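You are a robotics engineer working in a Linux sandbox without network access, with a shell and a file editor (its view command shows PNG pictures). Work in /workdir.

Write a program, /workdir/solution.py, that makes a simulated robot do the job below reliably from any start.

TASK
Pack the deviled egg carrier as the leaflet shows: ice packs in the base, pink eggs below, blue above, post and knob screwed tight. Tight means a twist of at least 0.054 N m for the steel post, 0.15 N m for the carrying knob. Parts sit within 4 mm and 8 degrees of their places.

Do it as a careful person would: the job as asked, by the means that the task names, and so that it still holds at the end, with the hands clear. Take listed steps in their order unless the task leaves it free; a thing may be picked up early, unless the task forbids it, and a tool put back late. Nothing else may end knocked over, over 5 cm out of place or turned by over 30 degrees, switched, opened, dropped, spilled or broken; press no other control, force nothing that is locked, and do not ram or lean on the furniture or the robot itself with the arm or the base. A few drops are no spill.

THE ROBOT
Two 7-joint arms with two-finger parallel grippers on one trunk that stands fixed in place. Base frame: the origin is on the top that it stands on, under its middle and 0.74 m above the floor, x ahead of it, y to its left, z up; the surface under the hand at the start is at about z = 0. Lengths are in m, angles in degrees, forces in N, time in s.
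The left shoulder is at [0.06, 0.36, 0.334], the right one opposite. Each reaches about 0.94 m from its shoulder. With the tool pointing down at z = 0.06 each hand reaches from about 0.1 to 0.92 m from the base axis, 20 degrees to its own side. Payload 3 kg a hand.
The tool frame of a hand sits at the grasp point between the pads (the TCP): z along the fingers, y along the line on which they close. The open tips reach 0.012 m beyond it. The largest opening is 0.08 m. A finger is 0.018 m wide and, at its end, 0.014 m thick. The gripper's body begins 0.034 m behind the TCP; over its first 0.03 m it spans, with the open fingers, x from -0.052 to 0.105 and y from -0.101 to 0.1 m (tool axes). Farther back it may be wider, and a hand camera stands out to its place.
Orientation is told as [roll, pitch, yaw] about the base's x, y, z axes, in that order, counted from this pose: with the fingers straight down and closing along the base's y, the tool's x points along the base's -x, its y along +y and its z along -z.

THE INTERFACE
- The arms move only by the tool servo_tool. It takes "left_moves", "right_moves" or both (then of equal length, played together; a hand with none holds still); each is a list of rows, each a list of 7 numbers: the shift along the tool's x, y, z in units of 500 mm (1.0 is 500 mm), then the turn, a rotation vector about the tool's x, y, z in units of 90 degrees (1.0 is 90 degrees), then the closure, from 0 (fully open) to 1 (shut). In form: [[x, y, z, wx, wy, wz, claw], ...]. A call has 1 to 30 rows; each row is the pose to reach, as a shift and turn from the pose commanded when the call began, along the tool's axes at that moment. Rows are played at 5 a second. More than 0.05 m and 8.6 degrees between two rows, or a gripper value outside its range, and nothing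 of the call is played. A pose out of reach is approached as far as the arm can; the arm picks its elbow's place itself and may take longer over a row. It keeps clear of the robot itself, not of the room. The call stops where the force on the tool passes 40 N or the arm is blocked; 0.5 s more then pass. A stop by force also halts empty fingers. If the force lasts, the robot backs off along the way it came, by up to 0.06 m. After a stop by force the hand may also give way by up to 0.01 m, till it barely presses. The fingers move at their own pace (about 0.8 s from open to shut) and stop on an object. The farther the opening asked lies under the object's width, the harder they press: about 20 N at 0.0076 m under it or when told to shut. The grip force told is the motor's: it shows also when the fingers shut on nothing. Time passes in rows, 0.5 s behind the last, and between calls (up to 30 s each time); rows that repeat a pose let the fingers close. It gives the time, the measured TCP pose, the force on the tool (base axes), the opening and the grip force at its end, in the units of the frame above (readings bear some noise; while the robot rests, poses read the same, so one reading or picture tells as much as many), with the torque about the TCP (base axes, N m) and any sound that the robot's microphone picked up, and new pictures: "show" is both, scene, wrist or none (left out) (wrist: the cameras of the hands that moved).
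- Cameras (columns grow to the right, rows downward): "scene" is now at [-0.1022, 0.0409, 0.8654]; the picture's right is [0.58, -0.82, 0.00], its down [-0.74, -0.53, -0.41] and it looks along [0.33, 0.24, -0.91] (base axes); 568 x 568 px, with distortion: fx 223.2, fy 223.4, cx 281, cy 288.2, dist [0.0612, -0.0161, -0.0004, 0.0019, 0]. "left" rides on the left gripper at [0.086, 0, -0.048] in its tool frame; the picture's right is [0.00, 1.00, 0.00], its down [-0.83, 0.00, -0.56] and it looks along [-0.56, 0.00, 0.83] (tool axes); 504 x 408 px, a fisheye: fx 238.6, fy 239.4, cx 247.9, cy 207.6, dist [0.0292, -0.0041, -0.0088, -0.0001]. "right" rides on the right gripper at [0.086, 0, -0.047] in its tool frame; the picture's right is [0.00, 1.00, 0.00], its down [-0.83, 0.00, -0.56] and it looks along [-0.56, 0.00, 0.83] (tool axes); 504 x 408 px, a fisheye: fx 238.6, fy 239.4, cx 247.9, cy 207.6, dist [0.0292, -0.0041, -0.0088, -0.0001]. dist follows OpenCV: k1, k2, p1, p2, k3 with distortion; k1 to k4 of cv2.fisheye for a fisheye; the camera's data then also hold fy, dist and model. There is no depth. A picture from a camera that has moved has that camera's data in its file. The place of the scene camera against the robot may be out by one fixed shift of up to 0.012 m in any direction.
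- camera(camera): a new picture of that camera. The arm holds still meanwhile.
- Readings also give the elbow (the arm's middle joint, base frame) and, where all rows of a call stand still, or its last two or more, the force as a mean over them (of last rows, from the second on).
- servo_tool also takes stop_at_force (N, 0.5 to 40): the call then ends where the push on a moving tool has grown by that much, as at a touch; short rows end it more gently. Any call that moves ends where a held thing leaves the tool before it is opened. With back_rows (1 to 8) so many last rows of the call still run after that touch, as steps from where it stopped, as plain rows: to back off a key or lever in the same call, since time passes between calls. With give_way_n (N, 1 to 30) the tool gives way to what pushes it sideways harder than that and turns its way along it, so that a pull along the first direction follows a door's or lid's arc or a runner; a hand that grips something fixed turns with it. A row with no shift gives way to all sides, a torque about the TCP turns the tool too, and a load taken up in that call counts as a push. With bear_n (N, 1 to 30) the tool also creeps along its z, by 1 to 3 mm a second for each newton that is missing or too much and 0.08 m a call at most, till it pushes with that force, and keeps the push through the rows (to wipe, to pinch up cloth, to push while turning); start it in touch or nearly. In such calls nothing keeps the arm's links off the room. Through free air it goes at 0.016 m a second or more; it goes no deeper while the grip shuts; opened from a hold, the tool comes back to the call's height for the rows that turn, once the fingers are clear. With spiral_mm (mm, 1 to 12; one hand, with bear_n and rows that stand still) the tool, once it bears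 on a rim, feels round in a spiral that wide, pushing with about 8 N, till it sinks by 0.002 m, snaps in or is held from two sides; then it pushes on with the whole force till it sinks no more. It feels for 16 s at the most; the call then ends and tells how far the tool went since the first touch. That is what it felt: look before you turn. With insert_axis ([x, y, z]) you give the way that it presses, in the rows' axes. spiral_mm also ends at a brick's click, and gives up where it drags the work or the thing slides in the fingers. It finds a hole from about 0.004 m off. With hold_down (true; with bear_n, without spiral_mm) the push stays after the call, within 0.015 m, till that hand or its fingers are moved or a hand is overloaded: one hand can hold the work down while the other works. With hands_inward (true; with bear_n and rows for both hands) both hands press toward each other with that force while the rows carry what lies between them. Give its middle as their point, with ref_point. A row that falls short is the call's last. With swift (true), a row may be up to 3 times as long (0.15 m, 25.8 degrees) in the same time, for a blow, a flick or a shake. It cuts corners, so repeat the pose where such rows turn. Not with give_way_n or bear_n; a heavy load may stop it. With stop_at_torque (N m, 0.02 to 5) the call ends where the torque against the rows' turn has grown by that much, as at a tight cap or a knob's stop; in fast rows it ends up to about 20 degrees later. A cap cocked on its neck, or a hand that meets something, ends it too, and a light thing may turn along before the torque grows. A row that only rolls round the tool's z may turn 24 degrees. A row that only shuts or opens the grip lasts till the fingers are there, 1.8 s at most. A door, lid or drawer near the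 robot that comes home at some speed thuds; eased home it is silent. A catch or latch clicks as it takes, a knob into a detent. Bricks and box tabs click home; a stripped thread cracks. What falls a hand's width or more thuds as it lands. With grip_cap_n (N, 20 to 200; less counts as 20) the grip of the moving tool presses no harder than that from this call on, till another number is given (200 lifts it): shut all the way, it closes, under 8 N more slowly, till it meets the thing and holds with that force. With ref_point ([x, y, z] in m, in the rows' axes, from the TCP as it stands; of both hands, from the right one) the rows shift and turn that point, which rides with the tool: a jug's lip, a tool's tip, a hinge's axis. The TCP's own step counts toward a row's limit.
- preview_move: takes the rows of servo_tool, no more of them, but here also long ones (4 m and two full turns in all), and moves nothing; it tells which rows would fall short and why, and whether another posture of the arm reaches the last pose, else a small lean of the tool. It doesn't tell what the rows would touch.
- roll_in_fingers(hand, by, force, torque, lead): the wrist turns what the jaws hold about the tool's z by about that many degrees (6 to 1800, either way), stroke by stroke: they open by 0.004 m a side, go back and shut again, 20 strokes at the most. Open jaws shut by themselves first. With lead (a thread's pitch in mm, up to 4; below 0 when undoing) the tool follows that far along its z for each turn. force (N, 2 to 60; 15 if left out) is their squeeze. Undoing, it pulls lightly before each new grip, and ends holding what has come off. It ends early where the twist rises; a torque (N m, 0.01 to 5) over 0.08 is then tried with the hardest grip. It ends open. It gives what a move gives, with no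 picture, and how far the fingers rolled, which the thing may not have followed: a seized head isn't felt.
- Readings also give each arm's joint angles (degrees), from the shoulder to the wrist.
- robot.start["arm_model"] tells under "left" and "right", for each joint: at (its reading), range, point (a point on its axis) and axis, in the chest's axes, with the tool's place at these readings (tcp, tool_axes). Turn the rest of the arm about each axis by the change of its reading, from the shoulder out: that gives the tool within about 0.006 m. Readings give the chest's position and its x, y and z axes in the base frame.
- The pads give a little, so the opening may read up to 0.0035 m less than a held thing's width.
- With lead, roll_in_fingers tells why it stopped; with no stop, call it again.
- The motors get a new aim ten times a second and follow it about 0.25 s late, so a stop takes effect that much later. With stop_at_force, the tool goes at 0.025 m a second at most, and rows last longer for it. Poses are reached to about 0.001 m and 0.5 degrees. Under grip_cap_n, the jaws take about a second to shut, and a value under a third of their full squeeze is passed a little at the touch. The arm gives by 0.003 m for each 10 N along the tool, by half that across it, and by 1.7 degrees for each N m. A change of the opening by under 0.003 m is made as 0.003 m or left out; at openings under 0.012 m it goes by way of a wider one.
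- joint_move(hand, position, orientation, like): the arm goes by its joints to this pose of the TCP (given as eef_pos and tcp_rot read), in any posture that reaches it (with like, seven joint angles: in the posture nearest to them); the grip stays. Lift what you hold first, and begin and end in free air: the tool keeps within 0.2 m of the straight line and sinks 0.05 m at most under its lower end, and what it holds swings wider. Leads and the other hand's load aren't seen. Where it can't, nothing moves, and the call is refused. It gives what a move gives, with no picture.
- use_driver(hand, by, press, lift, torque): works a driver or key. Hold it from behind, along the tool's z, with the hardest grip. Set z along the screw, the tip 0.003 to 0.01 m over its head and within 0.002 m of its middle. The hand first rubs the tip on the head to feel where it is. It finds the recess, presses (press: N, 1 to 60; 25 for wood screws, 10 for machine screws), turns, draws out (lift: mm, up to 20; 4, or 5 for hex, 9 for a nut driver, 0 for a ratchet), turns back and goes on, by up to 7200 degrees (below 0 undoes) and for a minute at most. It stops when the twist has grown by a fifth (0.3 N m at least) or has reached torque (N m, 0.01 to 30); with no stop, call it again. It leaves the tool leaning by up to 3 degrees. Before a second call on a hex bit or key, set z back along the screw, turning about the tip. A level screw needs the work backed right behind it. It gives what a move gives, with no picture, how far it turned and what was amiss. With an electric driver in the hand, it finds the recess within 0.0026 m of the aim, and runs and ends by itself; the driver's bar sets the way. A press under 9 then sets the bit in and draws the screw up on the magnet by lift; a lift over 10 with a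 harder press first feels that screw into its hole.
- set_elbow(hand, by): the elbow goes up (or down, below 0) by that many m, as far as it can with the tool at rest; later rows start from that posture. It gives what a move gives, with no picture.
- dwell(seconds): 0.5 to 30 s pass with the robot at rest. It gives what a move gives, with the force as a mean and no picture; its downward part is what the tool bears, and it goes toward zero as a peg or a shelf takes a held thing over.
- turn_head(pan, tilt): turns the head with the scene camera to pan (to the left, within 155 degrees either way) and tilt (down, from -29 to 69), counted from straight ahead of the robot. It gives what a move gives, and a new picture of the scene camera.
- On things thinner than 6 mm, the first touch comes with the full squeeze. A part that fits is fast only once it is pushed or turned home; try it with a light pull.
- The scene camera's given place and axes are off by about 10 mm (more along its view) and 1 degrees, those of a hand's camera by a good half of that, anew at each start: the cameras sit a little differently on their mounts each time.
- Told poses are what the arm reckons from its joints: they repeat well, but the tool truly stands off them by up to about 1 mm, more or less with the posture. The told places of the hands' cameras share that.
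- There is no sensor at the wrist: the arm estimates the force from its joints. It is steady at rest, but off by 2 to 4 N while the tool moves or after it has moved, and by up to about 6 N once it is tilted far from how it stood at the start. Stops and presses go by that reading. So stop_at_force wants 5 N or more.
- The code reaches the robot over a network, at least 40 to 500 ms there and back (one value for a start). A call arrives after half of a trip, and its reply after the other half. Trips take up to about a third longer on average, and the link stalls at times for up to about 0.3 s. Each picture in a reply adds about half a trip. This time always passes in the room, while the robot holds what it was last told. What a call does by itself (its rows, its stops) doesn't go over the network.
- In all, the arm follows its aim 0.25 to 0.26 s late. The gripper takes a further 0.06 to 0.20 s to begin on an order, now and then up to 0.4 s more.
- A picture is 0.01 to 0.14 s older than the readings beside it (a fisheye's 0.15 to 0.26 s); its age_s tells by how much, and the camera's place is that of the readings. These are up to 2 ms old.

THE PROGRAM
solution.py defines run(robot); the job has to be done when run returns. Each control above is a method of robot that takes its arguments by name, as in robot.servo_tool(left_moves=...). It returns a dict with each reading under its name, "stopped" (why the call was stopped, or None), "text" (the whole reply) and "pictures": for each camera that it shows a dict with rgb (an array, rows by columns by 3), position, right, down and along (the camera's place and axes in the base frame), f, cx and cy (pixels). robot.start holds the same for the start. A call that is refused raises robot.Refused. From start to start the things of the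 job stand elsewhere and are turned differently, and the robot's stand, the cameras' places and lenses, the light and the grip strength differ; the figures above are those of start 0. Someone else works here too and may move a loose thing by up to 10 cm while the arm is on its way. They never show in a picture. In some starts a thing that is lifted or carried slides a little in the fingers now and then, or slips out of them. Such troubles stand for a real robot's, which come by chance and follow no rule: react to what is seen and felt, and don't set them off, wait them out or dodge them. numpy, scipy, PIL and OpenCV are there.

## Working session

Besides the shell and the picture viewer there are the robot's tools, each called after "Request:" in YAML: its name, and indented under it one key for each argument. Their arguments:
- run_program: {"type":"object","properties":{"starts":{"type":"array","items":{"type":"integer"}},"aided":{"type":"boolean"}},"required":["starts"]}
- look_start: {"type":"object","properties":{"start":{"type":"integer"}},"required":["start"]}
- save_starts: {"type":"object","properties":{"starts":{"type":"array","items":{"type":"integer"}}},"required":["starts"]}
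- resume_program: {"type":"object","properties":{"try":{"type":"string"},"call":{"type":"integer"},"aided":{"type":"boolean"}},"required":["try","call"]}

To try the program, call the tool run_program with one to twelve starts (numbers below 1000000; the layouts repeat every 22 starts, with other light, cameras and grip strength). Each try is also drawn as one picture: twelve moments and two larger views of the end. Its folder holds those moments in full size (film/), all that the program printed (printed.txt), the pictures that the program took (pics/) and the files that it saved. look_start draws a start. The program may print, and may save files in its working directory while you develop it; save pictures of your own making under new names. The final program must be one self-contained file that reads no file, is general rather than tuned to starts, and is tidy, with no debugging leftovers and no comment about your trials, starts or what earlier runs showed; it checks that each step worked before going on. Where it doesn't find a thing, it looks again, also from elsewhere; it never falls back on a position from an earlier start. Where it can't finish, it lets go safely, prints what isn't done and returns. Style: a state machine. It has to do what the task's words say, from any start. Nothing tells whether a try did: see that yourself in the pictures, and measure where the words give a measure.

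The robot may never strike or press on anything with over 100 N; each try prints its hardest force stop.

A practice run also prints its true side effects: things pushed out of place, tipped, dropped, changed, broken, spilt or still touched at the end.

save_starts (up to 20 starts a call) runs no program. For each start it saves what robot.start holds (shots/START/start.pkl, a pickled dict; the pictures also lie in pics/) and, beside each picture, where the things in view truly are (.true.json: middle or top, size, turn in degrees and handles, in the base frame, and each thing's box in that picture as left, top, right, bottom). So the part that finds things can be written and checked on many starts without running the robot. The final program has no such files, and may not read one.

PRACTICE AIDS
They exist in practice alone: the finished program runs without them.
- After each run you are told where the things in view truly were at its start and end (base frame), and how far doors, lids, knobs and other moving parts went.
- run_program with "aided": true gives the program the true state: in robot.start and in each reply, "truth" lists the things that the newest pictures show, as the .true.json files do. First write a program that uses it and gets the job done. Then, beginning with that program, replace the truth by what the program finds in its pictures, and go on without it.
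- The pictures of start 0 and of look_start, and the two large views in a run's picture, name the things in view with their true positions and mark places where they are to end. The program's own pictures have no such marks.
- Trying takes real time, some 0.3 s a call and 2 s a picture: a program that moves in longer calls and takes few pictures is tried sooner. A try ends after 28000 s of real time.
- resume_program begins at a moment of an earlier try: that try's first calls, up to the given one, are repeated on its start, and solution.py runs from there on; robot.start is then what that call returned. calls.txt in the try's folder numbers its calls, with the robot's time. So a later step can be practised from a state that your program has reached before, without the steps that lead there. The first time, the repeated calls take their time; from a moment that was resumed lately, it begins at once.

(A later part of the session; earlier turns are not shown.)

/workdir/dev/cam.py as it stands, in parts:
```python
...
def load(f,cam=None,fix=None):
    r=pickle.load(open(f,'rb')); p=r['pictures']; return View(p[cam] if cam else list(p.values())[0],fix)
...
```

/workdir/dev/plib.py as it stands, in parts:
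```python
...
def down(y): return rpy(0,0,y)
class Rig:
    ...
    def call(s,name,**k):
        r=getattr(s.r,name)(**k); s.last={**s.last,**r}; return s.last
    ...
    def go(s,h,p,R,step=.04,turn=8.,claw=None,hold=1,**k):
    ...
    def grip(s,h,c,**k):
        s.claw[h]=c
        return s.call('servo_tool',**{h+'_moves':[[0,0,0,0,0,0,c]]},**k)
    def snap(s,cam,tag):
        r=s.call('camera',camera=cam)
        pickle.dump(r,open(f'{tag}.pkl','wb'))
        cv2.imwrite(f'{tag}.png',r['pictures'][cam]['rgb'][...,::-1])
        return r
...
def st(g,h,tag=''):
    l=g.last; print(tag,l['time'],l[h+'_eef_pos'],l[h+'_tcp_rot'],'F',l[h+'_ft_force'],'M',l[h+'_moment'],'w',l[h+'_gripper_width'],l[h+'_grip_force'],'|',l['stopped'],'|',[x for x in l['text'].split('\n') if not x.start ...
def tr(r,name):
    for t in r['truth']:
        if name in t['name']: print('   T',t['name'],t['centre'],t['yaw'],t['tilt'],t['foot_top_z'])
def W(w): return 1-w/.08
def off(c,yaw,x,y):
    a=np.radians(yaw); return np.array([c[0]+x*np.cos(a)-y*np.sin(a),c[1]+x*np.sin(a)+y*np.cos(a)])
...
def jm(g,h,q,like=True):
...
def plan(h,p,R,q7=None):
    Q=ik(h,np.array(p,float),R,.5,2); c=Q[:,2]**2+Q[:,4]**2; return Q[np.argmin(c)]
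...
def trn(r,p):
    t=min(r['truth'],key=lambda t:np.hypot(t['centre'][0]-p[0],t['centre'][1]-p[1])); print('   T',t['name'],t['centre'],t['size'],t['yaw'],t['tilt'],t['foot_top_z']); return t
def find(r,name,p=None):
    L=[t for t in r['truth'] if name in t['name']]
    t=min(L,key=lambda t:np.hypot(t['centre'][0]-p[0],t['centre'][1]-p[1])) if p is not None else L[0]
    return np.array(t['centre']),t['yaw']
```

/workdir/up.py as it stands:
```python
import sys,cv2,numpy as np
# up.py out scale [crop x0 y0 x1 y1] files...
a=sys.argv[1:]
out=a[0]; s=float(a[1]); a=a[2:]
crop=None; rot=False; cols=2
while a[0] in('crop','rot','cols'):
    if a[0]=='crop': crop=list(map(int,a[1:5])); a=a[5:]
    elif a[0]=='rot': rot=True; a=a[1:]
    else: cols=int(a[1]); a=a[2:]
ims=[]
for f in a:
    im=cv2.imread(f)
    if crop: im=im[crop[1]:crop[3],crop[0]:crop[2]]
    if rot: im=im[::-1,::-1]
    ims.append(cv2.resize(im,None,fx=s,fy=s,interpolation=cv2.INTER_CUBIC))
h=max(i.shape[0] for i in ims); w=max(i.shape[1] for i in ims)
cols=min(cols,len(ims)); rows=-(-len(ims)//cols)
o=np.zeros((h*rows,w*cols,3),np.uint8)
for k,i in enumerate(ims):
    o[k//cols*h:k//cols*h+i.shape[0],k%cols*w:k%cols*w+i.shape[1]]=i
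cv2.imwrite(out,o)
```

```bash
cd /workdir; cat > dev/lay.py <<'EOF'
import json,pickle,numpy as np
def layout(s):
    seen={}
    for c in ('scene','left','right'):
        d=json.load(open(f'/workdir/shots/{s}/pics/000_{c}.true.json'))
        for t in d['things']: seen[(t['name'],tuple(t['centre']))]=t
    return list(seen.values())
if __name__=='__main__':
    for s in range(22):
        L=layout(s); o=[]
        for key,n in (('base','B'),('ice','I'),('tray','T'),('post','P'),('knob','K'),('cover','C')):
            o.append(n+' '+' '.join(f"({t['centre'][0]*1000:.0f},{t['centre'][1]*1000:.0f}"+(f",{t['yaw']:.0f})" if n in 'BITC' else ')') for t in L if key in t['name']))
        print(s,' '.join(o),'eggs',sum('deviled' in t['name'] for t in L), sorted({t['name'] for t in L if not any(k in t['name'] for k in('base','ice','tray','post','knob','cover','deviled'))}))
EOF
python3 dev/lay.py
```

```text
0 B (301,430,-89) I (414,416,-83) (470,419,-90) T (183,202,-4) (424,264,-88) P (238,73) K (389,41) C (545,69,107) eggs 7 ['blue dye cup']
1 B (226,150,-86) I (349,133,-97) (428,93,-92) T (221,-45,-103) (393,-68,-91) P (209,-282) K (146,-173) C (485,-242,-94) eggs 8 []
2 B (301,440,-91) I (419,423,-95) (472,421,-91) T (262,260,-77) (421,267,-90) P (245,60) K (118,176) C (467,51,119) eggs 8 []
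3 B (297,445,-90) I (413,447,-98) (470,442,-93) T (201,255,-88) (384,275,-90) P (146,62) K (175,141) C (417,56,168) eggs 8 []
4 B (299,429,-89) I (416,439,-94) (485,416,-93) T (280,229,-84) (435,265,-90) P (177,43) K (167,208) C (514,27,-159) eggs 8 []
5 B (220,128,179) I (389,133,98) (476,143,81) T (274,-80,-95) (432,-23,-82) P (212,-252) K (156,20) C (524,-279,99) eggs 8 []
6 B (307,550,-90) I (418,572,-82) (489,556,-85) T (234,347,-94) (410,344,-76) P (244,151) K (350,178) C (509,131,82) eggs 8 []
7 B (297,145,-90) I (136,121,32) (475,148,-88) T (270,-36,-86) (434,-41,-83) P (263,-170) K (154,-162) C (403,-255,-176) eggs 8 []
8 B (253,146,-85) I (393,109,-112) (487,101,-84) T (268,-29,-95) (428,-77,-92) P (237,-275) K (91,-91) C (421,-282,-75) eggs 8 []
9 B (304,137,-89) I (410,137,-94) (479,139,80) T (202,-37,-89) (388,-63,-101) P (274,-296) K (320,-206) C (555,-290,-5) eggs 8 []
10 B (300,445,-92) I (423,454,-90) (474,445,-88) T (259,274,-94) (427,269,-83) P (297,41) K (46,203) C (443,37,-22) eggs 8 []
11 B (301,431,-88) I (416,456,-80) (481,433,-81) T (271,251,-94) (434,231,-87) P (312,30) K (122,185) C (479,33,93) eggs 7 ['leaflet']
12 B (267,340,-10) I (386,341,-95) (476,326,-91) T (281,119,-95) (435,165,-90) P (234,-78) K (125,114) C (497,-35,39) eggs 8 []
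13 B (249,138,-90) I (376,120,-73) (468,112,-80) T (272,-74,-84) (424,-53,-88) P (151,-129) K (568,-197) C (406,-271,-95) eggs 8 []
14 B (307,429,-92) I (412,435,-94) (476,458,-102) T (276,249,-93) (438,257,-92) P (248,125) K (72,173) C (424,35,123) eggs 8 []
15 B (286,542,-92) I (413,533,-102) (478,564,-90) T (256,360,-78) (441,358,-88) P (286,127) K (205,189) C (426,159,1) eggs 8 []
16 B (283,443,-89) I (421,399,-93) (480,463,-89) T (224,257,-52) (428,241,-84) P (273,117) K (138,49) C (547,46,-109) eggs 6 ['leaflet', 'serving board']
17 B (250,96,-89) I (356,95,-96) (427,86,-90) T (217,-75,-88) (380,-72,-93) P (236,-246) K (102,-136) C (391,-300,-145) eggs 8 []
18 B (297,145,-90) I (407,127,-86) (476,160,-97) T (287,-19,-91) (435,-35,-90) P (195,-267) K (325,-229) C (503,-257,87) eggs 8 []
19 B (275,463,91) I (390,453,-86) (488,409,-74) T (234,243,32) (436,244,-106) P (275,89) K (89,134) C (447,42,-23) eggs 8 []
20 B (271,558,-91) I (414,527,-103) (474,545,-88) T (238,329,-73) (412,338,-93) P (274,192) K (235,116) C (429,138,95) eggs 8 []
21 B (257,92,-86) I (368,108,-91) (433,101,-92) T (186,-79,-85) (372,-91,-85) P (144,-213) K (488,-201) C (345,-307,-80) eggs 8 []
```

View /workdir/runs/011_start18/film.png

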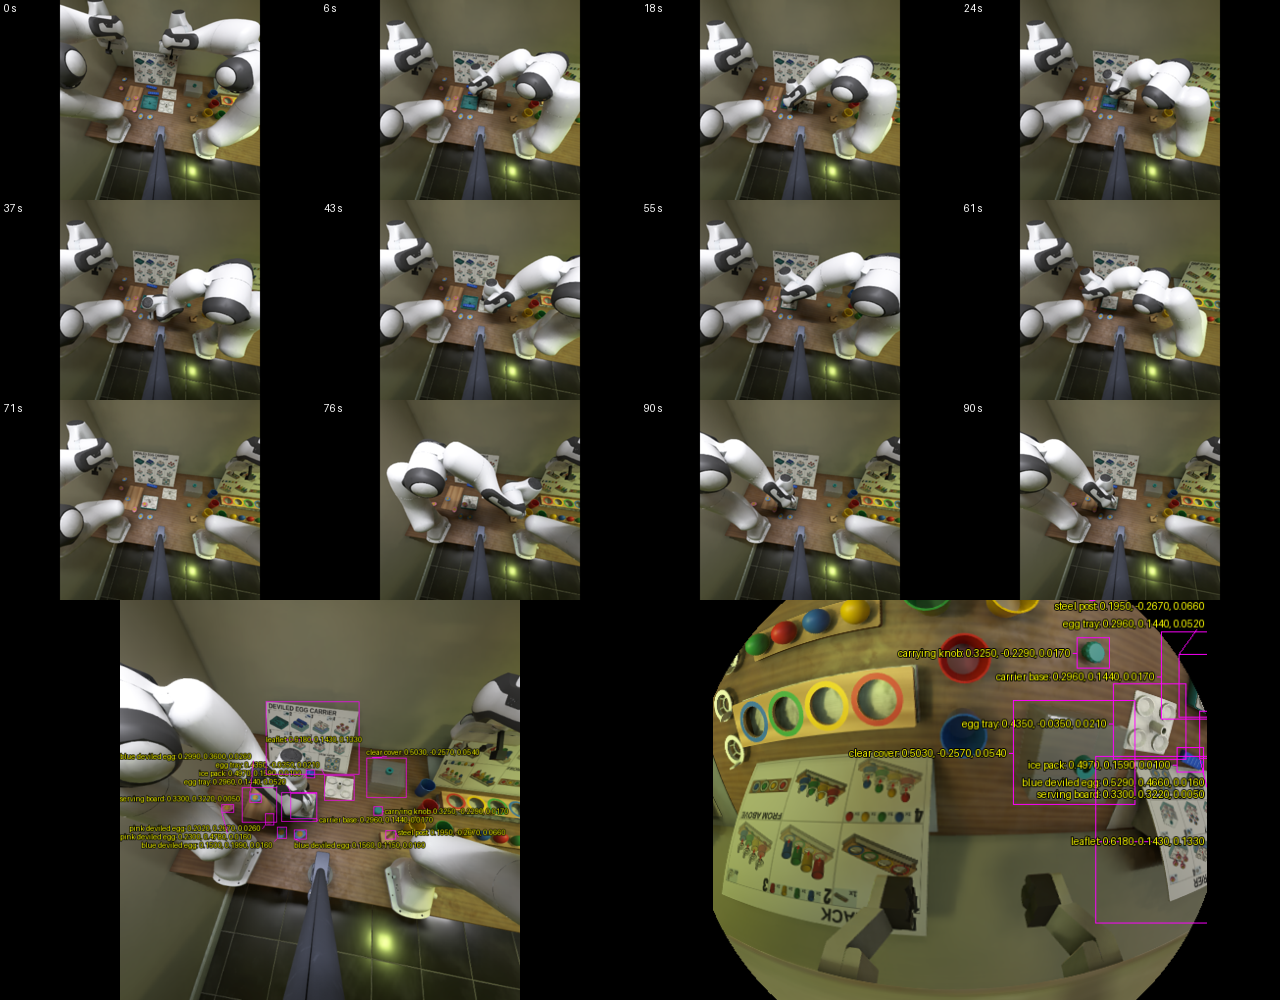

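```bash
cd /workdir; cat > dev/p8.py <<'EOF'
def run(robot):
    g=Rig(robot); h='left'
    jm(g,'right',plan('right',[.33,-.66,.42],down(-48)))
    jm(g,h,plan(h,[.33,.05,.25],down(-86)))
    B=np.array([.297,.145]); by=-90
    p=[.270,-.036]; R=down(-86)
    g.go(h,[*p,.1],R,claw=W(.05)); g.go(h,[*p,.036],R,step=.02); g.grip(h,1); st(g,h,'tray')
    g.go(h,[*p,.1],R); r=g.snap(h,'tray_a'); trn(r,p)
    R=down(by+1); B=B+[.002,.002]; g.go(h,[*B[:2],.1],R); g.go(h,[*B[:2],.074],R,step=.01); st(g,h,'hover'); r=g.snap(h,'tray_h'); trn(r,B); tr(r,'base')
    g.call('servo_tool',left_moves=[[0,0,0,0,0,0,1]]*3,bear_n=5,spiral_mm=5); st(g,h,'spiral'); r=g.snap(h,'tray_s'); tr(r,'tray'); tr(r,'base')
    g.grip(h,W(.05)); g.go(h,[*B[:2],.16],R); r=g.snap(h,'tray_b'); tr(r,'tray'); tr(r,'base')
    B,by=find(r,'base')
    p=[.263,-.170]; R=down(-70)
    g.go(h,[*B[:2],.2],R,claw=W(.04))
    g.go(h,[*p,.2],R); g.snap(h,'post_a'); g.go(h,[*p,.103],R,step=.02); g.grip(h,1); st(g,h,'post')
    g.go(h,[*p,.15],R,step=.01); g.go(h,[*p,.2],R); st(g,h,'post up'); tr(g.snap(h,'post_b'),'post')
    R=down(-45)
    g.go(h,[*B[:2],.2],R); r=g.snap(h,'post_c'); tr(r,'post'); tr(r,'base')
    g.go(h,[*B[:2],.18],R,step=.01); st(g,h,'post over'); g.snap(h,'post_c2')
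    g.go(h,[*B[:2],.10],R,step=.004,stop_at_force=5); st(g,h,'post down'); r=g.snap(h,'post_d'); tr(r,'post'); tr(r,'base'); tr(r,'tray')
EOF
cat dev/plib.py dev/kin_part.py dev/p8.py > solution.py
```

```text
(no output)
```

Request:
run_program:
  starts: [7]
  aided: true

```text
start 7: the program ran to its end; ended at 62 s after 29 calls; force stops 0; side effects: dc post is still touched; picture: runs/012_start7/film.png
truly, at the start (base frame, m): carrier base middle [0.297, 0.145, 0.017], turned -90.0 degrees; ice pack middle [0.136, 0.121, 0.01], turned 32.0 degrees; ice pack middle [0.475, 0.148, 0.01], turned -88.0 degrees; egg tray middle [0.27, -0.036, 0.021], turned -86.0 degrees; pink deviled egg middle [0.411, 0.097, 0.016], turned 150.0 degrees; pink deviled egg middle [0.418, 0.242, 0.019], turned 6.0 degrees; pink deviled egg middle [0.311, 0.497, 0.016], turned -133.0 degrees; pink deviled egg middle [0.423, 0.519, 0.016], turned -119.0 degrees; egg tray middle [0.434, -0.041, 0.021], turned -83.0 degrees; blue deviled egg middle [0.153, 0.248, 0.016], turned 28.0 degrees; blue deviled egg middle [0.293, 0.307, 0.026], turned -98.0 degrees; blue deviled egg middle [0.414, 0.383, 0.026], turned 115.0 degrees; blue deviled egg middle [0.235, 0.401, 0.026], turned -61.0 degrees; clear cover middle [0.403, -0.255, 0.054], turned -176.0 degrees; steel post middle [0.263, -0.17, 0.066], turned -89.0 degrees; carrying knob middle [0.154, -0.162, 0.017], turned 121.0 degrees
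truly, at the end (base frame, m): carrier base middle [0.295, 0.152, 0.017], turned -89.0 degrees; ice pack middle [0.136, 0.121, 0.01], turned 32.0 degrees; ice pack middle [0.475, 0.148, 0.01], turned -88.0 degrees; egg tray middle [0.296, 0.152, 0.052], turned -89.0 degrees; pink deviled egg middle [0.411, 0.097, 0.016], turned 150.0 degrees; pink deviled egg middle [0.418, 0.242, 0.019], turned 6.0 degrees; pink deviled egg middle [0.311, 0.497, 0.016], turned -133.0 degrees; egg tray middle [0.434, -0.041, 0.021], turned -83.0 degrees; blue deviled egg middle [0.153, 0.248, 0.016], turned 28.0 degrees; blue deviled egg middle [0.293, 0.307, 0.026], turned -98.0 degrees; blue deviled egg middle [0.414, 0.383, 0.026], turned 115.0 degrees; blue deviled egg middle [0.235, 0.401, 0.026], turned -61.0 degrees; clear cover middle [0.403, -0.255, 0.054], turned -176.0 degrees; steel post middle [0.295, 0.151, 0.089], turned -63.0 degrees; carrying knob middle [0.154, -0.162, 0.017], turned 121.0 degrees; serving board middle [0.352, 0.33, 0.005], turned -90.0 degrees
ay 12.0 [0.2697, -0.0365, 0.0355] [-0.4, 0.1, -86.0] F [0.5, 0.5, 2.3] M [0.13, -0.26, -0.07] w 0.0218 31.9 | None | []
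   T egg tray [0.27, -0.034, 0.085] [0.142, 0.126, 0.042] -85.0 0 [0.064, 0.107]
hover 17.5 [0.2997, 0.1467, 0.0748] [0.1, 0.0, -88.7] F [-0.7, 0.1, -0.4] M [0.03, -0.19, -0.02] w 0.0218 32.2 | None | []
   T egg tray [0.299, 0.148, 0.06] [0.142, 0.126, 0.042] -88.0 0 [0.039, 0.082]
   T carrier base [0.297, 0.145, 0.017] -90.0 0 [0.0, 0.034]
spiral 35.9 [0.2982, 0.1516, 0.0677] [0.4, -0.3, -90.1] F [-1.8, -1.5, 5.9] M [-0.28, -0.46, -0.18] w 0.0218 32.2 | None | ['the left tool went since the first touch: [-0.0014, 0.005, -0.0017]']
   T egg tray [0.298, 0.153, 0.054] -89.0 1 [0.031, 0.076]
   T egg tray [0.434, -0.041, 0.021] -83.0 0 [0.0, 0.042]
   T carrier base [0.295, 0.152, 0.018] -89.0 1 [0.0, 0.037]
   T egg tray [0.298, 0.153, 0.052] -89.0 3 [0.028, 0.076]
   T egg tray [0.434, -0.041, 0.021] -83.0 0 [0.0, 0.042]
   T carrier base [0.295, 0.152, 0.017] -89.0 0 [0.0, 0.034]
post 48.4 [0.263, -0.1701, 0.1036] [0.2, 0.0, -70.3] F [-0.4, 0.7, -0.1] M [-0.12, -0.23, -0.14] w 0.0113 32.1 | None | []
post up 51.8 [0.2628, -0.1696, 0.2001] [0.3, -0.2, -70.2] F [-0.9, 0.1, -1.9] M [-0.09, -0.27, -0.06] w 0.0113 31.5 | None | []
   T steel post [0.263, -0.17, 0.162] -89.0 0 [0.1, 0.224]
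   T steel post [0.294, 0.152, 0.162] -63.0 0 [0.1, 0.223]
   T carrier base [0.295, 0.152, 0.017] -89.0 0 [0.0, 0.034]
post over 56.8 [0.2951, 0.1515, 0.18] [0.0, -0.3, -44.8] F [-0.9, 0.9, 1.0] M [-0.06, -0.23, 0.01] w 0.0113 32.4 | None | []
STOP stopped in row 16 (left hand): the force on the tool changed by as much as was asked; the commanded pose now lies on the row's line, as far along as the tool got
short left [np.float64(0.295), np.float64(0.152), 0.1] [-0.    -0.     0.026]
post down 61.3 [0.2949, 0.1517, 0.1263] [0.3, -0.2, -45.4] F [-2.9, 0.7, 2.2] M [-0.1, -0.4, -0.05] w 0.0113 31.8 | stopped in row 16 (left hand): the force on the tool changed by as much as was asked; the commanded pose now lies on the row's line, as far along as the tool got | ["stopped in row 16 (left hand): the force on the tool changed by as much as was asked; the commanded pose now lies on the row's line, as far along as the tool got"]
   T steel post [0.295, 0.151, 0.089] -63.0 0 [0.027, 0.15]
   T carrier base [0.295, 0.152, 0.017] -89.0 0 [0.0, 0.034]
   T egg tray [0.296, 0.152, 0.052] -89.0 3 [0.028, 0.076]
   T egg tray [0.434, -0.041, 0.021] -83.0 0 [0.0, 0.042]
```

```bash
cd /workdir; r=runs/012_start7; python3 up.py v/a.png 1.6 rot cols 2 $r/tray_h.png $r/tray_s.png $r/tray_b.png $r/post_d.png; cat $r/calls.txt
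```

```text
1 3.3 s joint_move
2 6.3 s joint_move
3 8.3 s servo_tool
4 10.1 s servo_tool
5 12.0 s servo_tool
6 13.4 s servo_tool
7 13.7 s camera
8 15.9 s servo_tool
9 17.5 s servo_tool
10 17.8 s camera
11 35.9 s servo_tool
12 36.2 s camera
13 38.2 s servo_tool
14 39.9 s servo_tool
15 40.1 s camera
16 41.8 s servo_tool
17 44.6 s servo_tool
18 44.9 s camera
19 47.1 s servo_tool
20 48.4 s servo_tool
21 50.4 s servo_tool
22 51.8 s servo_tool
23 52.1 s camera
24 55.0 s servo_tool
25 55.3 s camera
26 56.8 s servo_tool
27 57.1 s camera
28 61.3 s servo_tool
29 61.6 s camera
```

View /workdir/v/a.png

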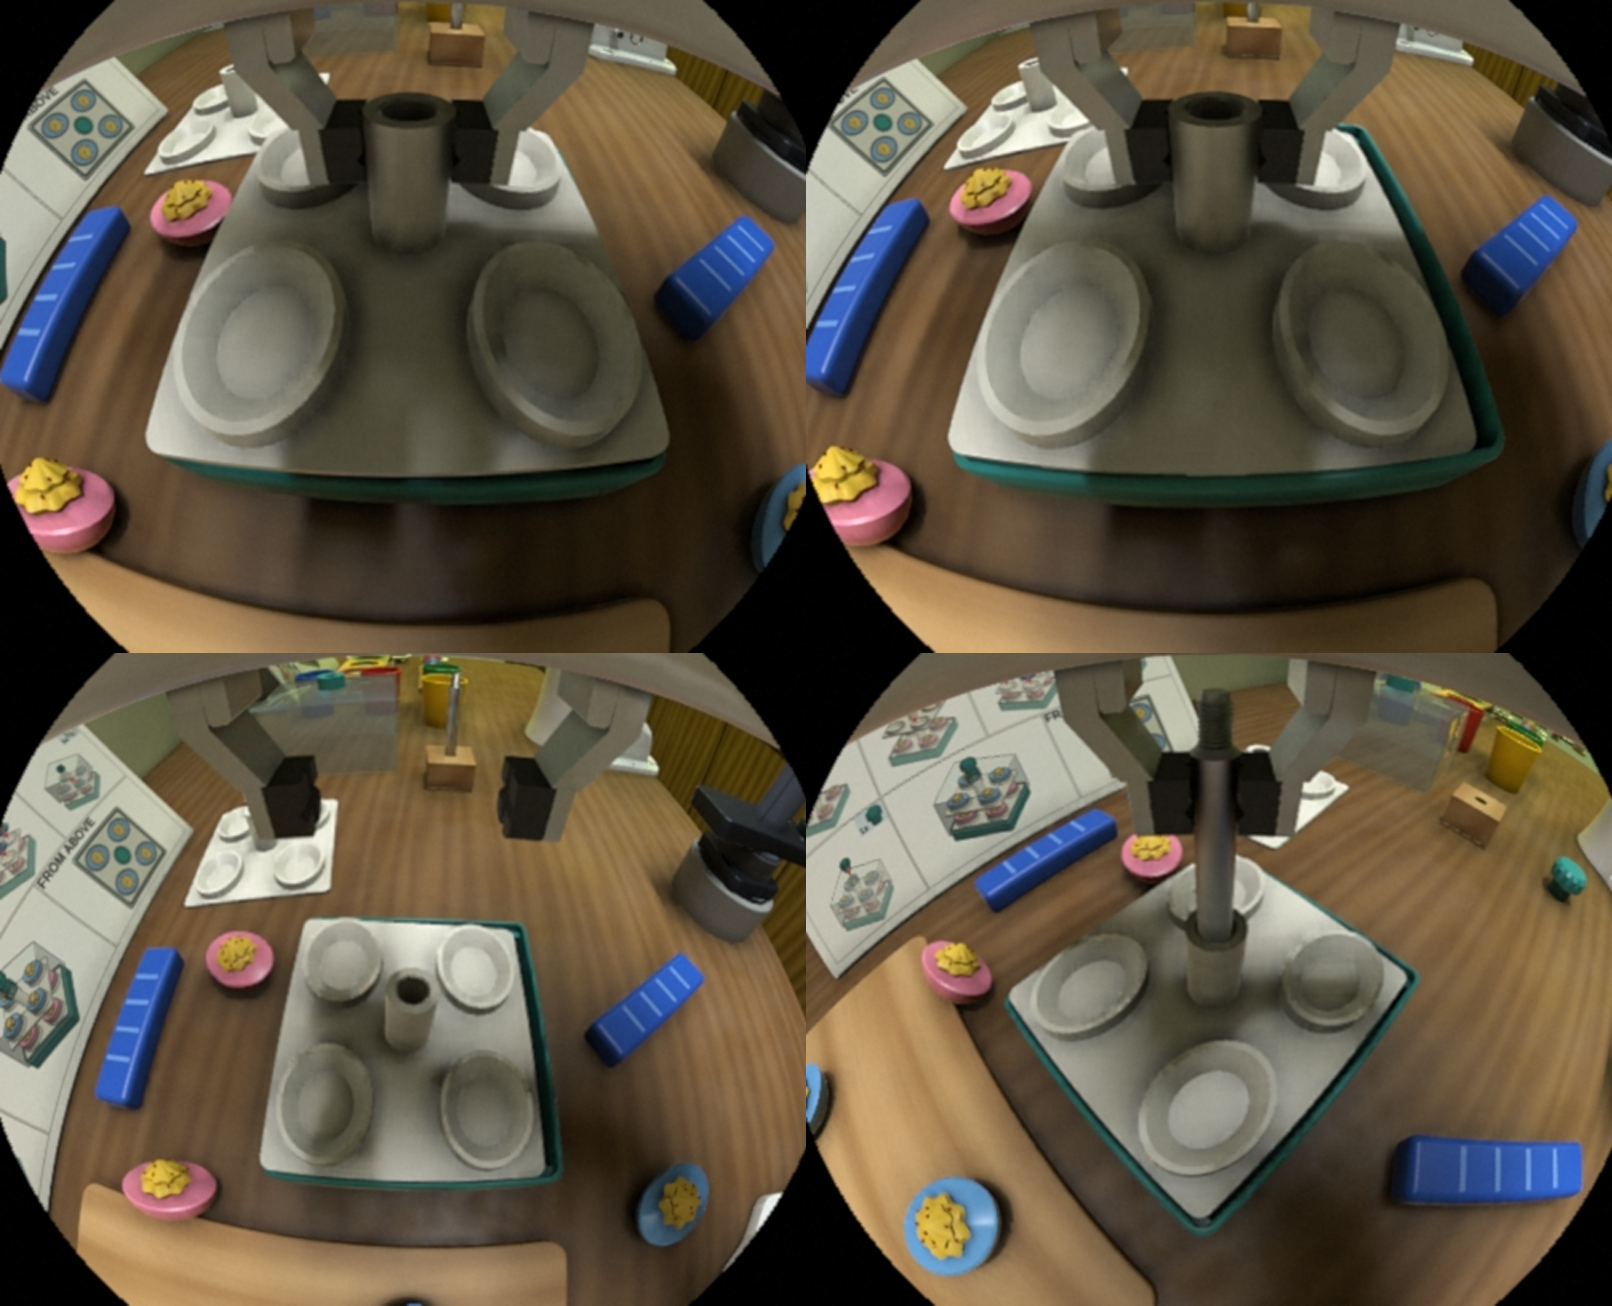

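```bash
cd /workdir; cat > dev/p9.py <<'EOF'
def run(robot):
    g=Rig(robot); h='left'
    g.last={**g.last,**robot.dwell(seconds=.5)}
    B=np.array([.298,.153]); R=down(-89)
    g.go(h,[*B,.068],R,step=.02,claw=W(.034))
    g.go(h,[*(B+[-.011,0]),.068],R,step=.002); r=g.snap(h,'n1'); trn(r,B); tr(r,'tray'); tr(r,'base')
    g.go(h,[*(B+[.008,0]),.068],R,step=.002); r=g.snap(h,'n2'); tr(r,'tray'); tr(r,'base')
    g.go(h,[*B,.068],R); g.go(h,[*B,.14],R); r=g.snap(h,'n3'); tr(r,'tray'); tr(r,'base')
    B,by=find(r,'base')
    p=[.263,-.170]; R=down(-70)
    g.go(h,[*B[:2],.2],R,claw=W(.04))
    g.go(h,[*p,.2],R); g.go(h,[*p,.103],R,step=.02); g.grip(h,1); st(g,h,'post')
    g.go(h,[*p,.15],R,step=.01); g.go(h,[*p,.2],R)
    R=down(-45)
    g.go(h,[*B[:2],.2],R); g.go(h,[*B[:2],.18],R,step=.01)
    g.go(h,[*B[:2],.10],R,step=.004,stop_at_force=5); st(g,h,'post down'); r=g.snap(h,'post_d'); tr(r,'post'); tr(r,'base')
    for k in range(3):
        g.call('roll_in_fingers',hand=h,by=360,force=15,torque=.07,lead=1.25); st(g,h,'roll'); r=g.snap(h,f'roll{k}'); tr(r,'post'); tr(r,'base')
EOF
cat dev/plib.py dev/kin_part.py dev/p9.py > solution.py
```

```text
(no output)
```

Request:
resume_program:
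  try: "012_start7"
  call: 14
  aided: true

```text
start 7: the program ran to its end; ended at 146 s after 25 calls; force stops 0; side effects: none; picture: runs/013_start7/film.png
truly, at the start (base frame, m): carrier base middle [0.297, 0.145, 0.017], turned -90.0 degrees; ice pack middle [0.136, 0.121, 0.01], turned 32.0 degrees; ice pack middle [0.475, 0.148, 0.01], turned -88.0 degrees; egg tray middle [0.27, -0.036, 0.021], turned -86.0 degrees; pink deviled egg middle [0.411, 0.097, 0.016], turned 150.0 degrees; pink deviled egg middle [0.418, 0.242, 0.019], turned 6.0 degrees; pink deviled egg middle [0.311, 0.497, 0.016], turned -133.0 degrees; pink deviled egg middle [0.423, 0.519, 0.016], turned -119.0 degrees; egg tray middle [0.434, -0.041, 0.021], turned -83.0 degrees; blue deviled egg middle [0.153, 0.248, 0.016], turned 28.0 degrees; blue deviled egg middle [0.293, 0.307, 0.026], turned -98.0 degrees; blue deviled egg middle [0.414, 0.383, 0.026], turned 115.0 degrees; blue deviled egg middle [0.235, 0.401, 0.026], turned -61.0 degrees; clear cover middle [0.403, -0.255, 0.054], turned -176.0 degrees; steel post middle [0.263, -0.17, 0.066], turned -89.0 degrees; carrying knob middle [0.154, -0.162, 0.017], turned 121.0 degrees
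truly, at the end (base frame, m): carrier base middle [0.297, 0.152, 0.017], turned -99.0 degrees; ice pack middle [0.136, 0.121, 0.01], turned 32.0 degrees; ice pack middle [0.475, 0.148, 0.01], turned -88.0 degrees; egg tray middle [0.297, 0.152, 0.049], turned -99.0 degrees; pink deviled egg middle [0.411, 0.097, 0.016], turned 150.0 degrees; pink deviled egg middle [0.418, 0.242, 0.019], turned 6.0 degrees; pink deviled egg middle [0.311, 0.497, 0.016], turned -133.0 degrees; pink deviled egg middle [0.423, 0.519, 0.016], turned -119.0 degrees; egg tray middle [0.434, -0.041, 0.021], turned -83.0 degrees; blue deviled egg middle [0.153, 0.248, 0.016], turned 28.0 degrees; blue deviled egg middle [0.293, 0.307, 0.026], turned -98.0 degrees; blue deviled egg middle [0.414, 0.383, 0.026], turned 115.0 degrees; blue deviled egg middle [0.235, 0.401, 0.026], turned -61.0 degrees; clear cover middle [0.403, -0.255, 0.054], turned -176.0 degrees; steel post middle [0.297, 0.152, 0.082], turned -60.0 degrees; carrying knob middle [0.154, -0.162, 0.017], turned 121.0 degrees
   T carrier base [0.295, 0.152, 0.017] [0.15, 0.134, 0.034] -89.0 0 [0.0, 0.034]
   T egg tray [0.294, 0.153, 0.049] -89.0 0 [0.028, 0.07]
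   T egg tray [0.434, -0.041, 0.021] -83.0 0 [0.0, 0.042]
   T carrier base [0.295, 0.152, 0.017] -89.0 0 [0.0, 0.034]
   T egg tray [0.299, 0.153, 0.049] -89.0 0 [0.028, 0.07]
   T egg tray [0.434, -0.041, 0.021] -83.0 0 [0.0, 0.042]
   T carrier base [0.298, 0.152, 0.017] -89.0 0 [0.0, 0.034]
   T egg tray [0.299, 0.153, 0.049] -89.0 0 [0.028, 0.07]
   T egg tray [0.434, -0.041, 0.021] -83.0 0 [0.0, 0.042]
   T carrier base [0.298, 0.152, 0.017] -89.0 0 [0.0, 0.034]
post 60.1 [0.263, -0.1701, 0.1035] [-0.3, -0.2, -69.9] F [-0.1, 0.1, 0.6] M [-0.09, -0.14, -0.02] w 0.0113 31.8 | None | []
STOP stopped in row 17 (left hand): the force on the tool changed by as much as was asked; the commanded pose now lies on the row's line, as far along as the tool got
short left [np.float64(0.298), np.float64(0.152), 0.1] [0.    0.    0.023]
post down 71.9 [0.298, 0.1522, 0.1232] [0.2, -0.3, -45.2] F [-1.1, 0.5, 1.1] M [-0.18, -0.31, -0.04] w 0.0113 32.2 | stopped in row 17 (left hand): the force on the tool changed by as much as was asked; the commanded pose now lies on the row's line, as far along as the tool got | ["stopped in row 17 (left hand): the force on the tool changed by as much as was asked; the commanded pose now lies on the row's line, as far along as the tool got"]
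   T steel post [0.298, 0.152, 0.086] -63.0 0 [0.024, 0.147]
   T carrier base [0.298, 0.152, 0.017] -89.0 0 [0.0, 0.034]
roll 91.8 [0.2977, 0.1523, 0.1216] [0.1, 0.3, 135.2] F [0.0, -0.4, 0.8] M [0.08, -0.13, -0.08] w 0.0193 0.0 | None | ['fingers rolled: 360.0', 'strokes: 3']
   T steel post [0.298, 0.152, 0.084] -60.0 0 [0.023, 0.146]
   T carrier base [0.298, 0.152, 0.017] -90.0 0 [0.0, 0.034]
roll 118.7 [0.2967, 0.1524, 0.121] [0.2, 0.6, 135.1] F [-0.8, 0.1, 0.7] M [-0.05, -0.22, -0.07] w 0.0193 0.1 | None | ['fingers rolled: 360.0', 'strokes: 3']
   T steel post [0.297, 0.152, 0.083] -60.0 0 [0.021, 0.145]
   T carrier base [0.297, 0.152, 0.017] -98.0 0 [0.0, 0.034]
roll 145.5 [0.2969, 0.1524, 0.1193] [0.5, 0.8, 135.0] F [-1.2, 0.2, 0.2] M [-0.03, -0.28, -0.16] w 0.0193 0.1 | None | ['fingers rolled: 360.0', 'strokes: 3']
   T steel post [0.297, 0.152, 0.082] -60.0 0 [0.02, 0.143]
   T carrier base [0.297, 0.152, 0.017] -99.0 0 [0.0, 0.034]
```

```bash
cd /workdir; cat > dev/p10.py <<'EOF'
def run(robot):
    g=Rig(robot); h='left'
    for k in range(4):
        g.call('roll_in_fingers',hand=h,by=360,force=15,torque=.07,lead=1.25); st(g,h,'roll'); print(g.last['left_joint angles']); r=g.snap(h,f'roll{k}'); tr(r,'post'); tr(r,'base')
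EOF
cat dev/plib.py dev/kin_part.py dev/p10.py > solution.py; cat runs/013_start7/calls.txt
```

```text
1 3.3 s joint_move
2 6.3 s joint_move
3 8.3 s servo_tool
4 10.1 s servo_tool
5 12.0 s servo_tool
6 13.4 s servo_tool
7 13.7 s camera
8 15.9 s servo_tool
9 17.5 s servo_tool
10 17.8 s camera
11 35.9 s servo_tool
12 36.2 s camera
13 38.2 s servo_tool
14 39.9 s servo_tool
15 41.1 s dwell
16 43.1 s servo_tool
17 45.3 s servo_tool
18 45.6 s camera
19 48.8 s servo_tool
20 49.1 s camera
21 50.5 s servo_tool
22 51.9 s servo_tool
23 52.2 s camera
24 53.9 s servo_tool
25 56.7 s servo_tool
26 58.6 s servo_tool
27 60.1 s servo_tool
28 62.1 s servo_tool
29 63.5 s servo_tool
30 66.3 s servo_tool
31 67.7 s servo_tool
32 71.9 s servo_tool
33 72.2 s camera
34 91.8 s roll_in_fingers
35 92.0 s camera
36 118.7 s roll_in_fingers
37 119.0 s camera
38 145.5 s roll_in_fingers
39 145.8 s camera
```

View /workdir/runs/013_start7/film.png

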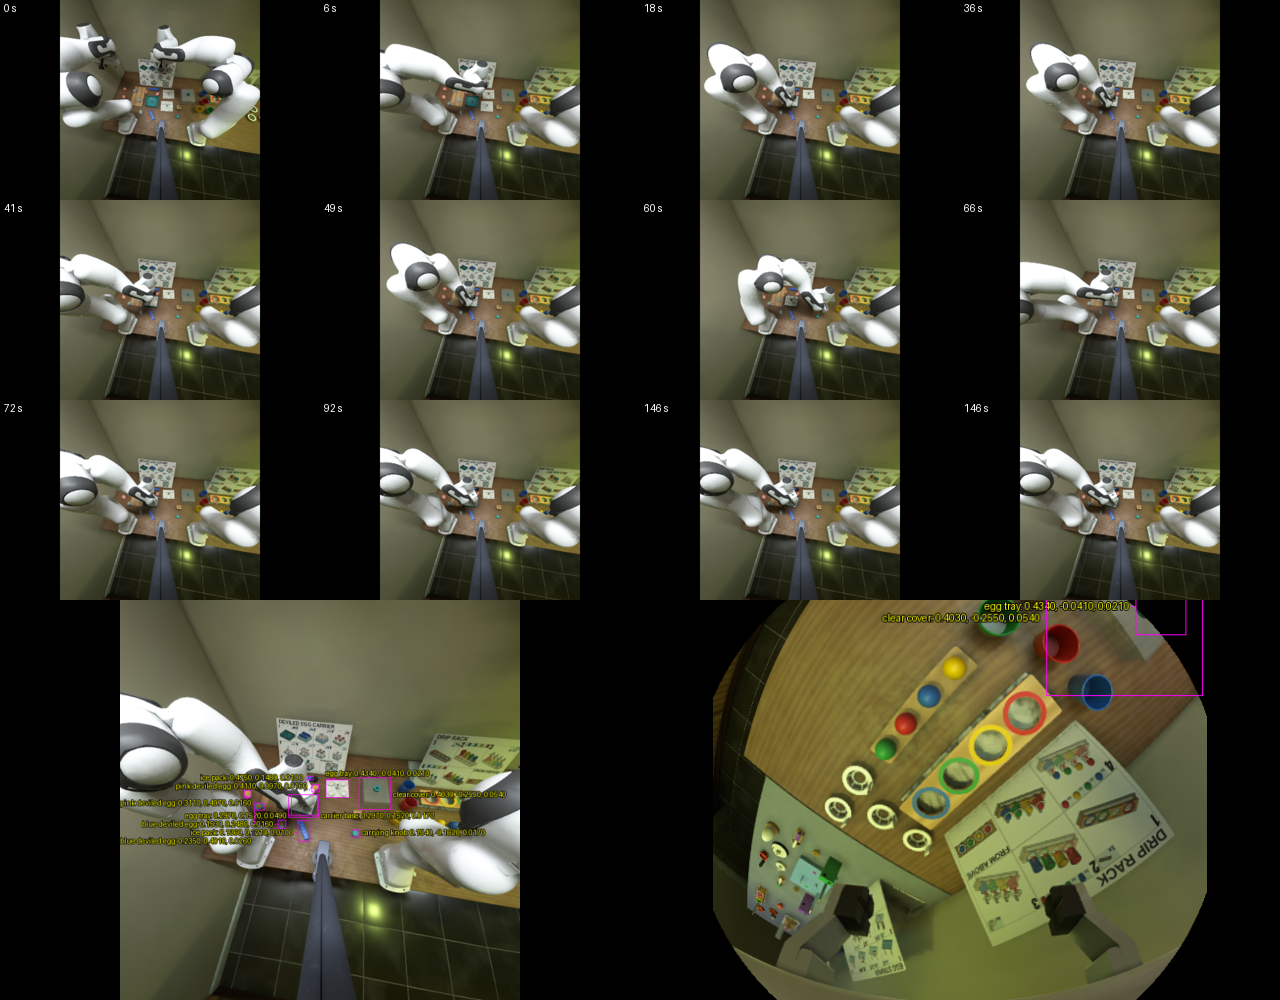

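Request:
resume_program:
  try: "013_start7"
  call: 38
  aided: true

```text
start 7: the program ran to its end; ended at 202 s after 8 calls; force stops 0; side effects: none; picture: runs/014_start7/film.png
truly, at the start (base frame, m): carrier base middle [0.297, 0.145, 0.017], turned -90.0 degrees; ice pack middle [0.136, 0.121, 0.01], turned 32.0 degrees; ice pack middle [0.475, 0.148, 0.01], turned -88.0 degrees; egg tray middle [0.27, -0.036, 0.021], turned -86.0 degrees; pink deviled egg middle [0.411, 0.097, 0.016], turned 150.0 degrees; pink deviled egg middle [0.418, 0.242, 0.019], turned 6.0 degrees; pink deviled egg middle [0.311, 0.497, 0.016], turned -133.0 degrees; pink deviled egg middle [0.423, 0.519, 0.016], turned -119.0 degrees; egg tray middle [0.434, -0.041, 0.021], turned -83.0 degrees; blue deviled egg middle [0.153, 0.248, 0.016], turned 28.0 degrees; blue deviled egg middle [0.293, 0.307, 0.026], turned -98.0 degrees; blue deviled egg middle [0.414, 0.383, 0.026], turned 115.0 degrees; blue deviled egg middle [0.235, 0.401, 0.026], turned -61.0 degrees; clear cover middle [0.403, -0.255, 0.054], turned -176.0 degrees; steel post middle [0.263, -0.17, 0.066], turned -89.0 degrees; carrying knob middle [0.154, -0.162, 0.017], turned 121.0 degrees
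truly, at the end (base frame, m): carrier base middle [0.296, 0.153, 0.017], turned -103.0 degrees; ice pack middle [0.136, 0.121, 0.01], turned 32.0 degrees; ice pack middle [0.475, 0.148, 0.01], turned -88.0 degrees; egg tray middle [0.297, 0.153, 0.049], turned -103.0 degrees; pink deviled egg middle [0.411, 0.097, 0.016], turned 150.0 degrees; pink deviled egg middle [0.418, 0.242, 0.019], turned 6.0 degrees; pink deviled egg middle [0.311, 0.497, 0.016], turned -133.0 degrees; egg tray middle [0.434, -0.041, 0.021], turned -83.0 degrees; blue deviled egg middle [0.153, 0.248, 0.016], turned 28.0 degrees; blue deviled egg middle [0.293, 0.307, 0.026], turned -98.0 degrees; blue deviled egg middle [0.414, 0.383, 0.026], turned 115.0 degrees; blue deviled egg middle [0.235, 0.401, 0.026], turned -61.0 degrees; clear cover middle [0.403, -0.255, 0.054], turned -176.0 degrees; steel post middle [0.296, 0.153, 0.082], turned -75.0 degrees; carrying knob middle [0.154, -0.162, 0.017], turned 121.0 degrees; serving board middle [0.352, 0.33, 0.005], turned -90.0 degrees
roll 157.0 [0.2967, 0.1518, 0.119] [0.1, 0.8, 128.1] F [-1.4, -0.1, 1.2] M [-0.03, -0.32, -0.06] w 0.0193 0.1 | the twist at the wrist rose to the torque asked for | ['fingers rolled: 2.0', 'strokes: 2', 'stopped: the twist at the wrist rose to the torque asked for']
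[63.5, -12.2, -27.3, 171.5, -16.1, 19.3, -180.0]
   T steel post [0.296, 0.152, 0.082] -67.0 0 [0.02, 0.143]
   T carrier base [0.296, 0.152, 0.017] -99.0 0 [0.0, 0.034]
roll 177.0 [0.2968, 0.1518, 0.1188] [0.0, -1.1, -54.7] F [-1.0, 1.3, 0.1] M [-0.24, -0.21, -0.1] w 0.0193 0.0 | the twist at the wrist rose to the torque asked for | ['fingers rolled: 2.0', 'strokes: 2', 'stopped: the twist at the wrist rose to the torque asked for']
[36.1, -11.2, 6.4, 172.0, 4.8, 18.2, -16.7]
   T steel post [0.296, 0.152, 0.082] -70.0 0 [0.02, 0.143]
   T carrier base [0.296, 0.152, 0.017] -100.0 0 [0.0, 0.034]
roll 188.9 [0.2965, 0.1519, 0.1186] [0.0, -1.1, -58.4] F [0.1, -0.1, 0.0] M [0.0, -0.17, -0.11] w 0.0193 0.1 | the twist at the wrist rose to the torque asked for | ['fingers rolled: 2.0', 'strokes: 2', 'stopped: the twist at the wrist rose to the torque asked for']
[36.7, -11.2, 5.8, 172.1, 4.5, 18.1, -20.3]
   T steel post [0.296, 0.153, 0.082] -73.0 0 [0.02, 0.143]
   T carrier base [0.296, 0.153, 0.017] -101.0 0 [0.0, 0.034]
roll 201.0 [0.2966, 0.1521, 0.1185] [0.0, -1.2, -60.3] F [-1.4, 0.2, 0.8] M [-0.06, -0.26, -0.06] w 0.0193 0.0 | the twist at the wrist rose to the torque asked for | ['fingers rolled: 1.0', 'strokes: 2', 'stopped: the twist at the wrist rose to the torque asked for']
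[36.9, -11.2, 5.5, 172.1, 4.5, 17.9, -22.2]
   T steel post [0.296, 0.153, 0.082] -75.0 0 [0.02, 0.143]
   T carrier base [0.296, 0.153, 0.017] -103.0 0 [0.0, 0.034]
```

```bash
cd /workdir; cat > dev/p11.py <<'EOF'
def run(robot):
    g=Rig(robot); h='left'
    g.last={**g.last,**robot.dwell(seconds=.5)}
    r=g.snap(h,'s0'); print([t for t in r['truth'] if 'post' in t['name']])
    B,by=find(r,'base')
    g.go(h,[*B[:2],.2],down(-60),claw=W(.04)); g.go(h,[*B[:2],.2],down(by)); r=g.snap(h,'s1')
    p=[.434,-.041]; R=down(-83)
    g.go(h,[*p,.2],R); g.go(h,[*p,.08],R); g.go(h,[*p,.040],R,step=.02); g.grip(h,1); st(g,h,'tray'); print(g.last['left_joint angles'])
    g.go(h,[*p,.2],R); R=down(by); g.go(h,[*B[:2],.2],R); r=g.snap(h,'t2_a'); trn(r,B); tr(r,'tray'); tr(r,'post'); print(g.last['left_joint angles'])
    P=B[:2]+[.0015,0]
    g.go(h,[*P,.19],R); g.go(h,[*P,.112],R,step=.004,stop_at_force=5); st(g,h,'down'); r=g.snap(h,'t2_b'); tr(r,'tray'); tr(r,'post'); tr(r,'base')
    g.grip(h,W(.04)); g.go(h,[*P,.2],R); r=g.snap(h,'t2_c'); tr(r,'tray'); tr(r,'post'); tr(r,'base')
    B,by=find(r,'base')
    for k,(p,y,z,sx,sy) in enumerate([([.414,.383],115-180,.01,1,1),([.411,.097],-30,0,-1,-1)]):
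        R=down(y)
        g.go(h,[*p,.2],R,claw=W(.054)); g.go(h,[*p,z+.06],R); g.go(h,[*p,z+.02],R,step=.02); g.grip(h,W(.033)); st(g,h,'egg')
        g.go(h,[*p,.19],R); q=off(B,by,sx*.039,sy*.036); R=down(by)
        g.go(h,[*q,.19],R); g.go(h,[*q,.097],R,step=.01); st(g,h,f'egg down {q}'); trn(g.snap(h,f'egg{k}_b'),q)
        g.grip(h,W(.048)); g.go(h,[*q,.2],R); trn(g.snap(h,f'egg{k}_c'),q); print(g.last['left_joint angles'])
    g.go(h,[.35,.1,.28],down(-86),claw=W(.055))
    p=[.403,-.255]; R=down(-86)
    g.go(h,[*p,.28],R); g.snap(h,'cov_0'); g.go(h,[*p,.15],R); g.snap(h,'cov_1'); g.go(h,[*p,.1065],R,step=.01); g.grip(h,1); st(g,h,'cover')
    g.go(h,[*p,.27],R); tr(g.snap(h,'cov_a'),'cover')
    R=down(by+90); g.go(h,[*B[:2],.27],R); r=g.snap(h,'cov_b'); tr(r,'cover'); tr(r,'base'); print(g.last['left_joint angles'])
    g.go(h,[*B[:2],.19],R,step=.01); r=g.snap(h,'cov_c')
    g.go(h,[*B[:2],.10],R,step=.004,stop_at_force=5); st(g,h,'down'); r=g.snap(h,'cov_d'); tr(r,'cover'); tr(r,'base')
    g.grip(h,W(.05)); g.go(h,[*B[:2],.22],R); r=g.snap(h,'cov_e'); tr(r,'cover'); tr(r,'base')
EOF
cat dev/plib.py dev/kin_part.py dev/p11.py > solution.py; tail -3 runs/014_start7/calls.txt
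```

```text
44 189.2 s camera
45 201.0 s roll_in_fingers
46 201.3 s camera
```

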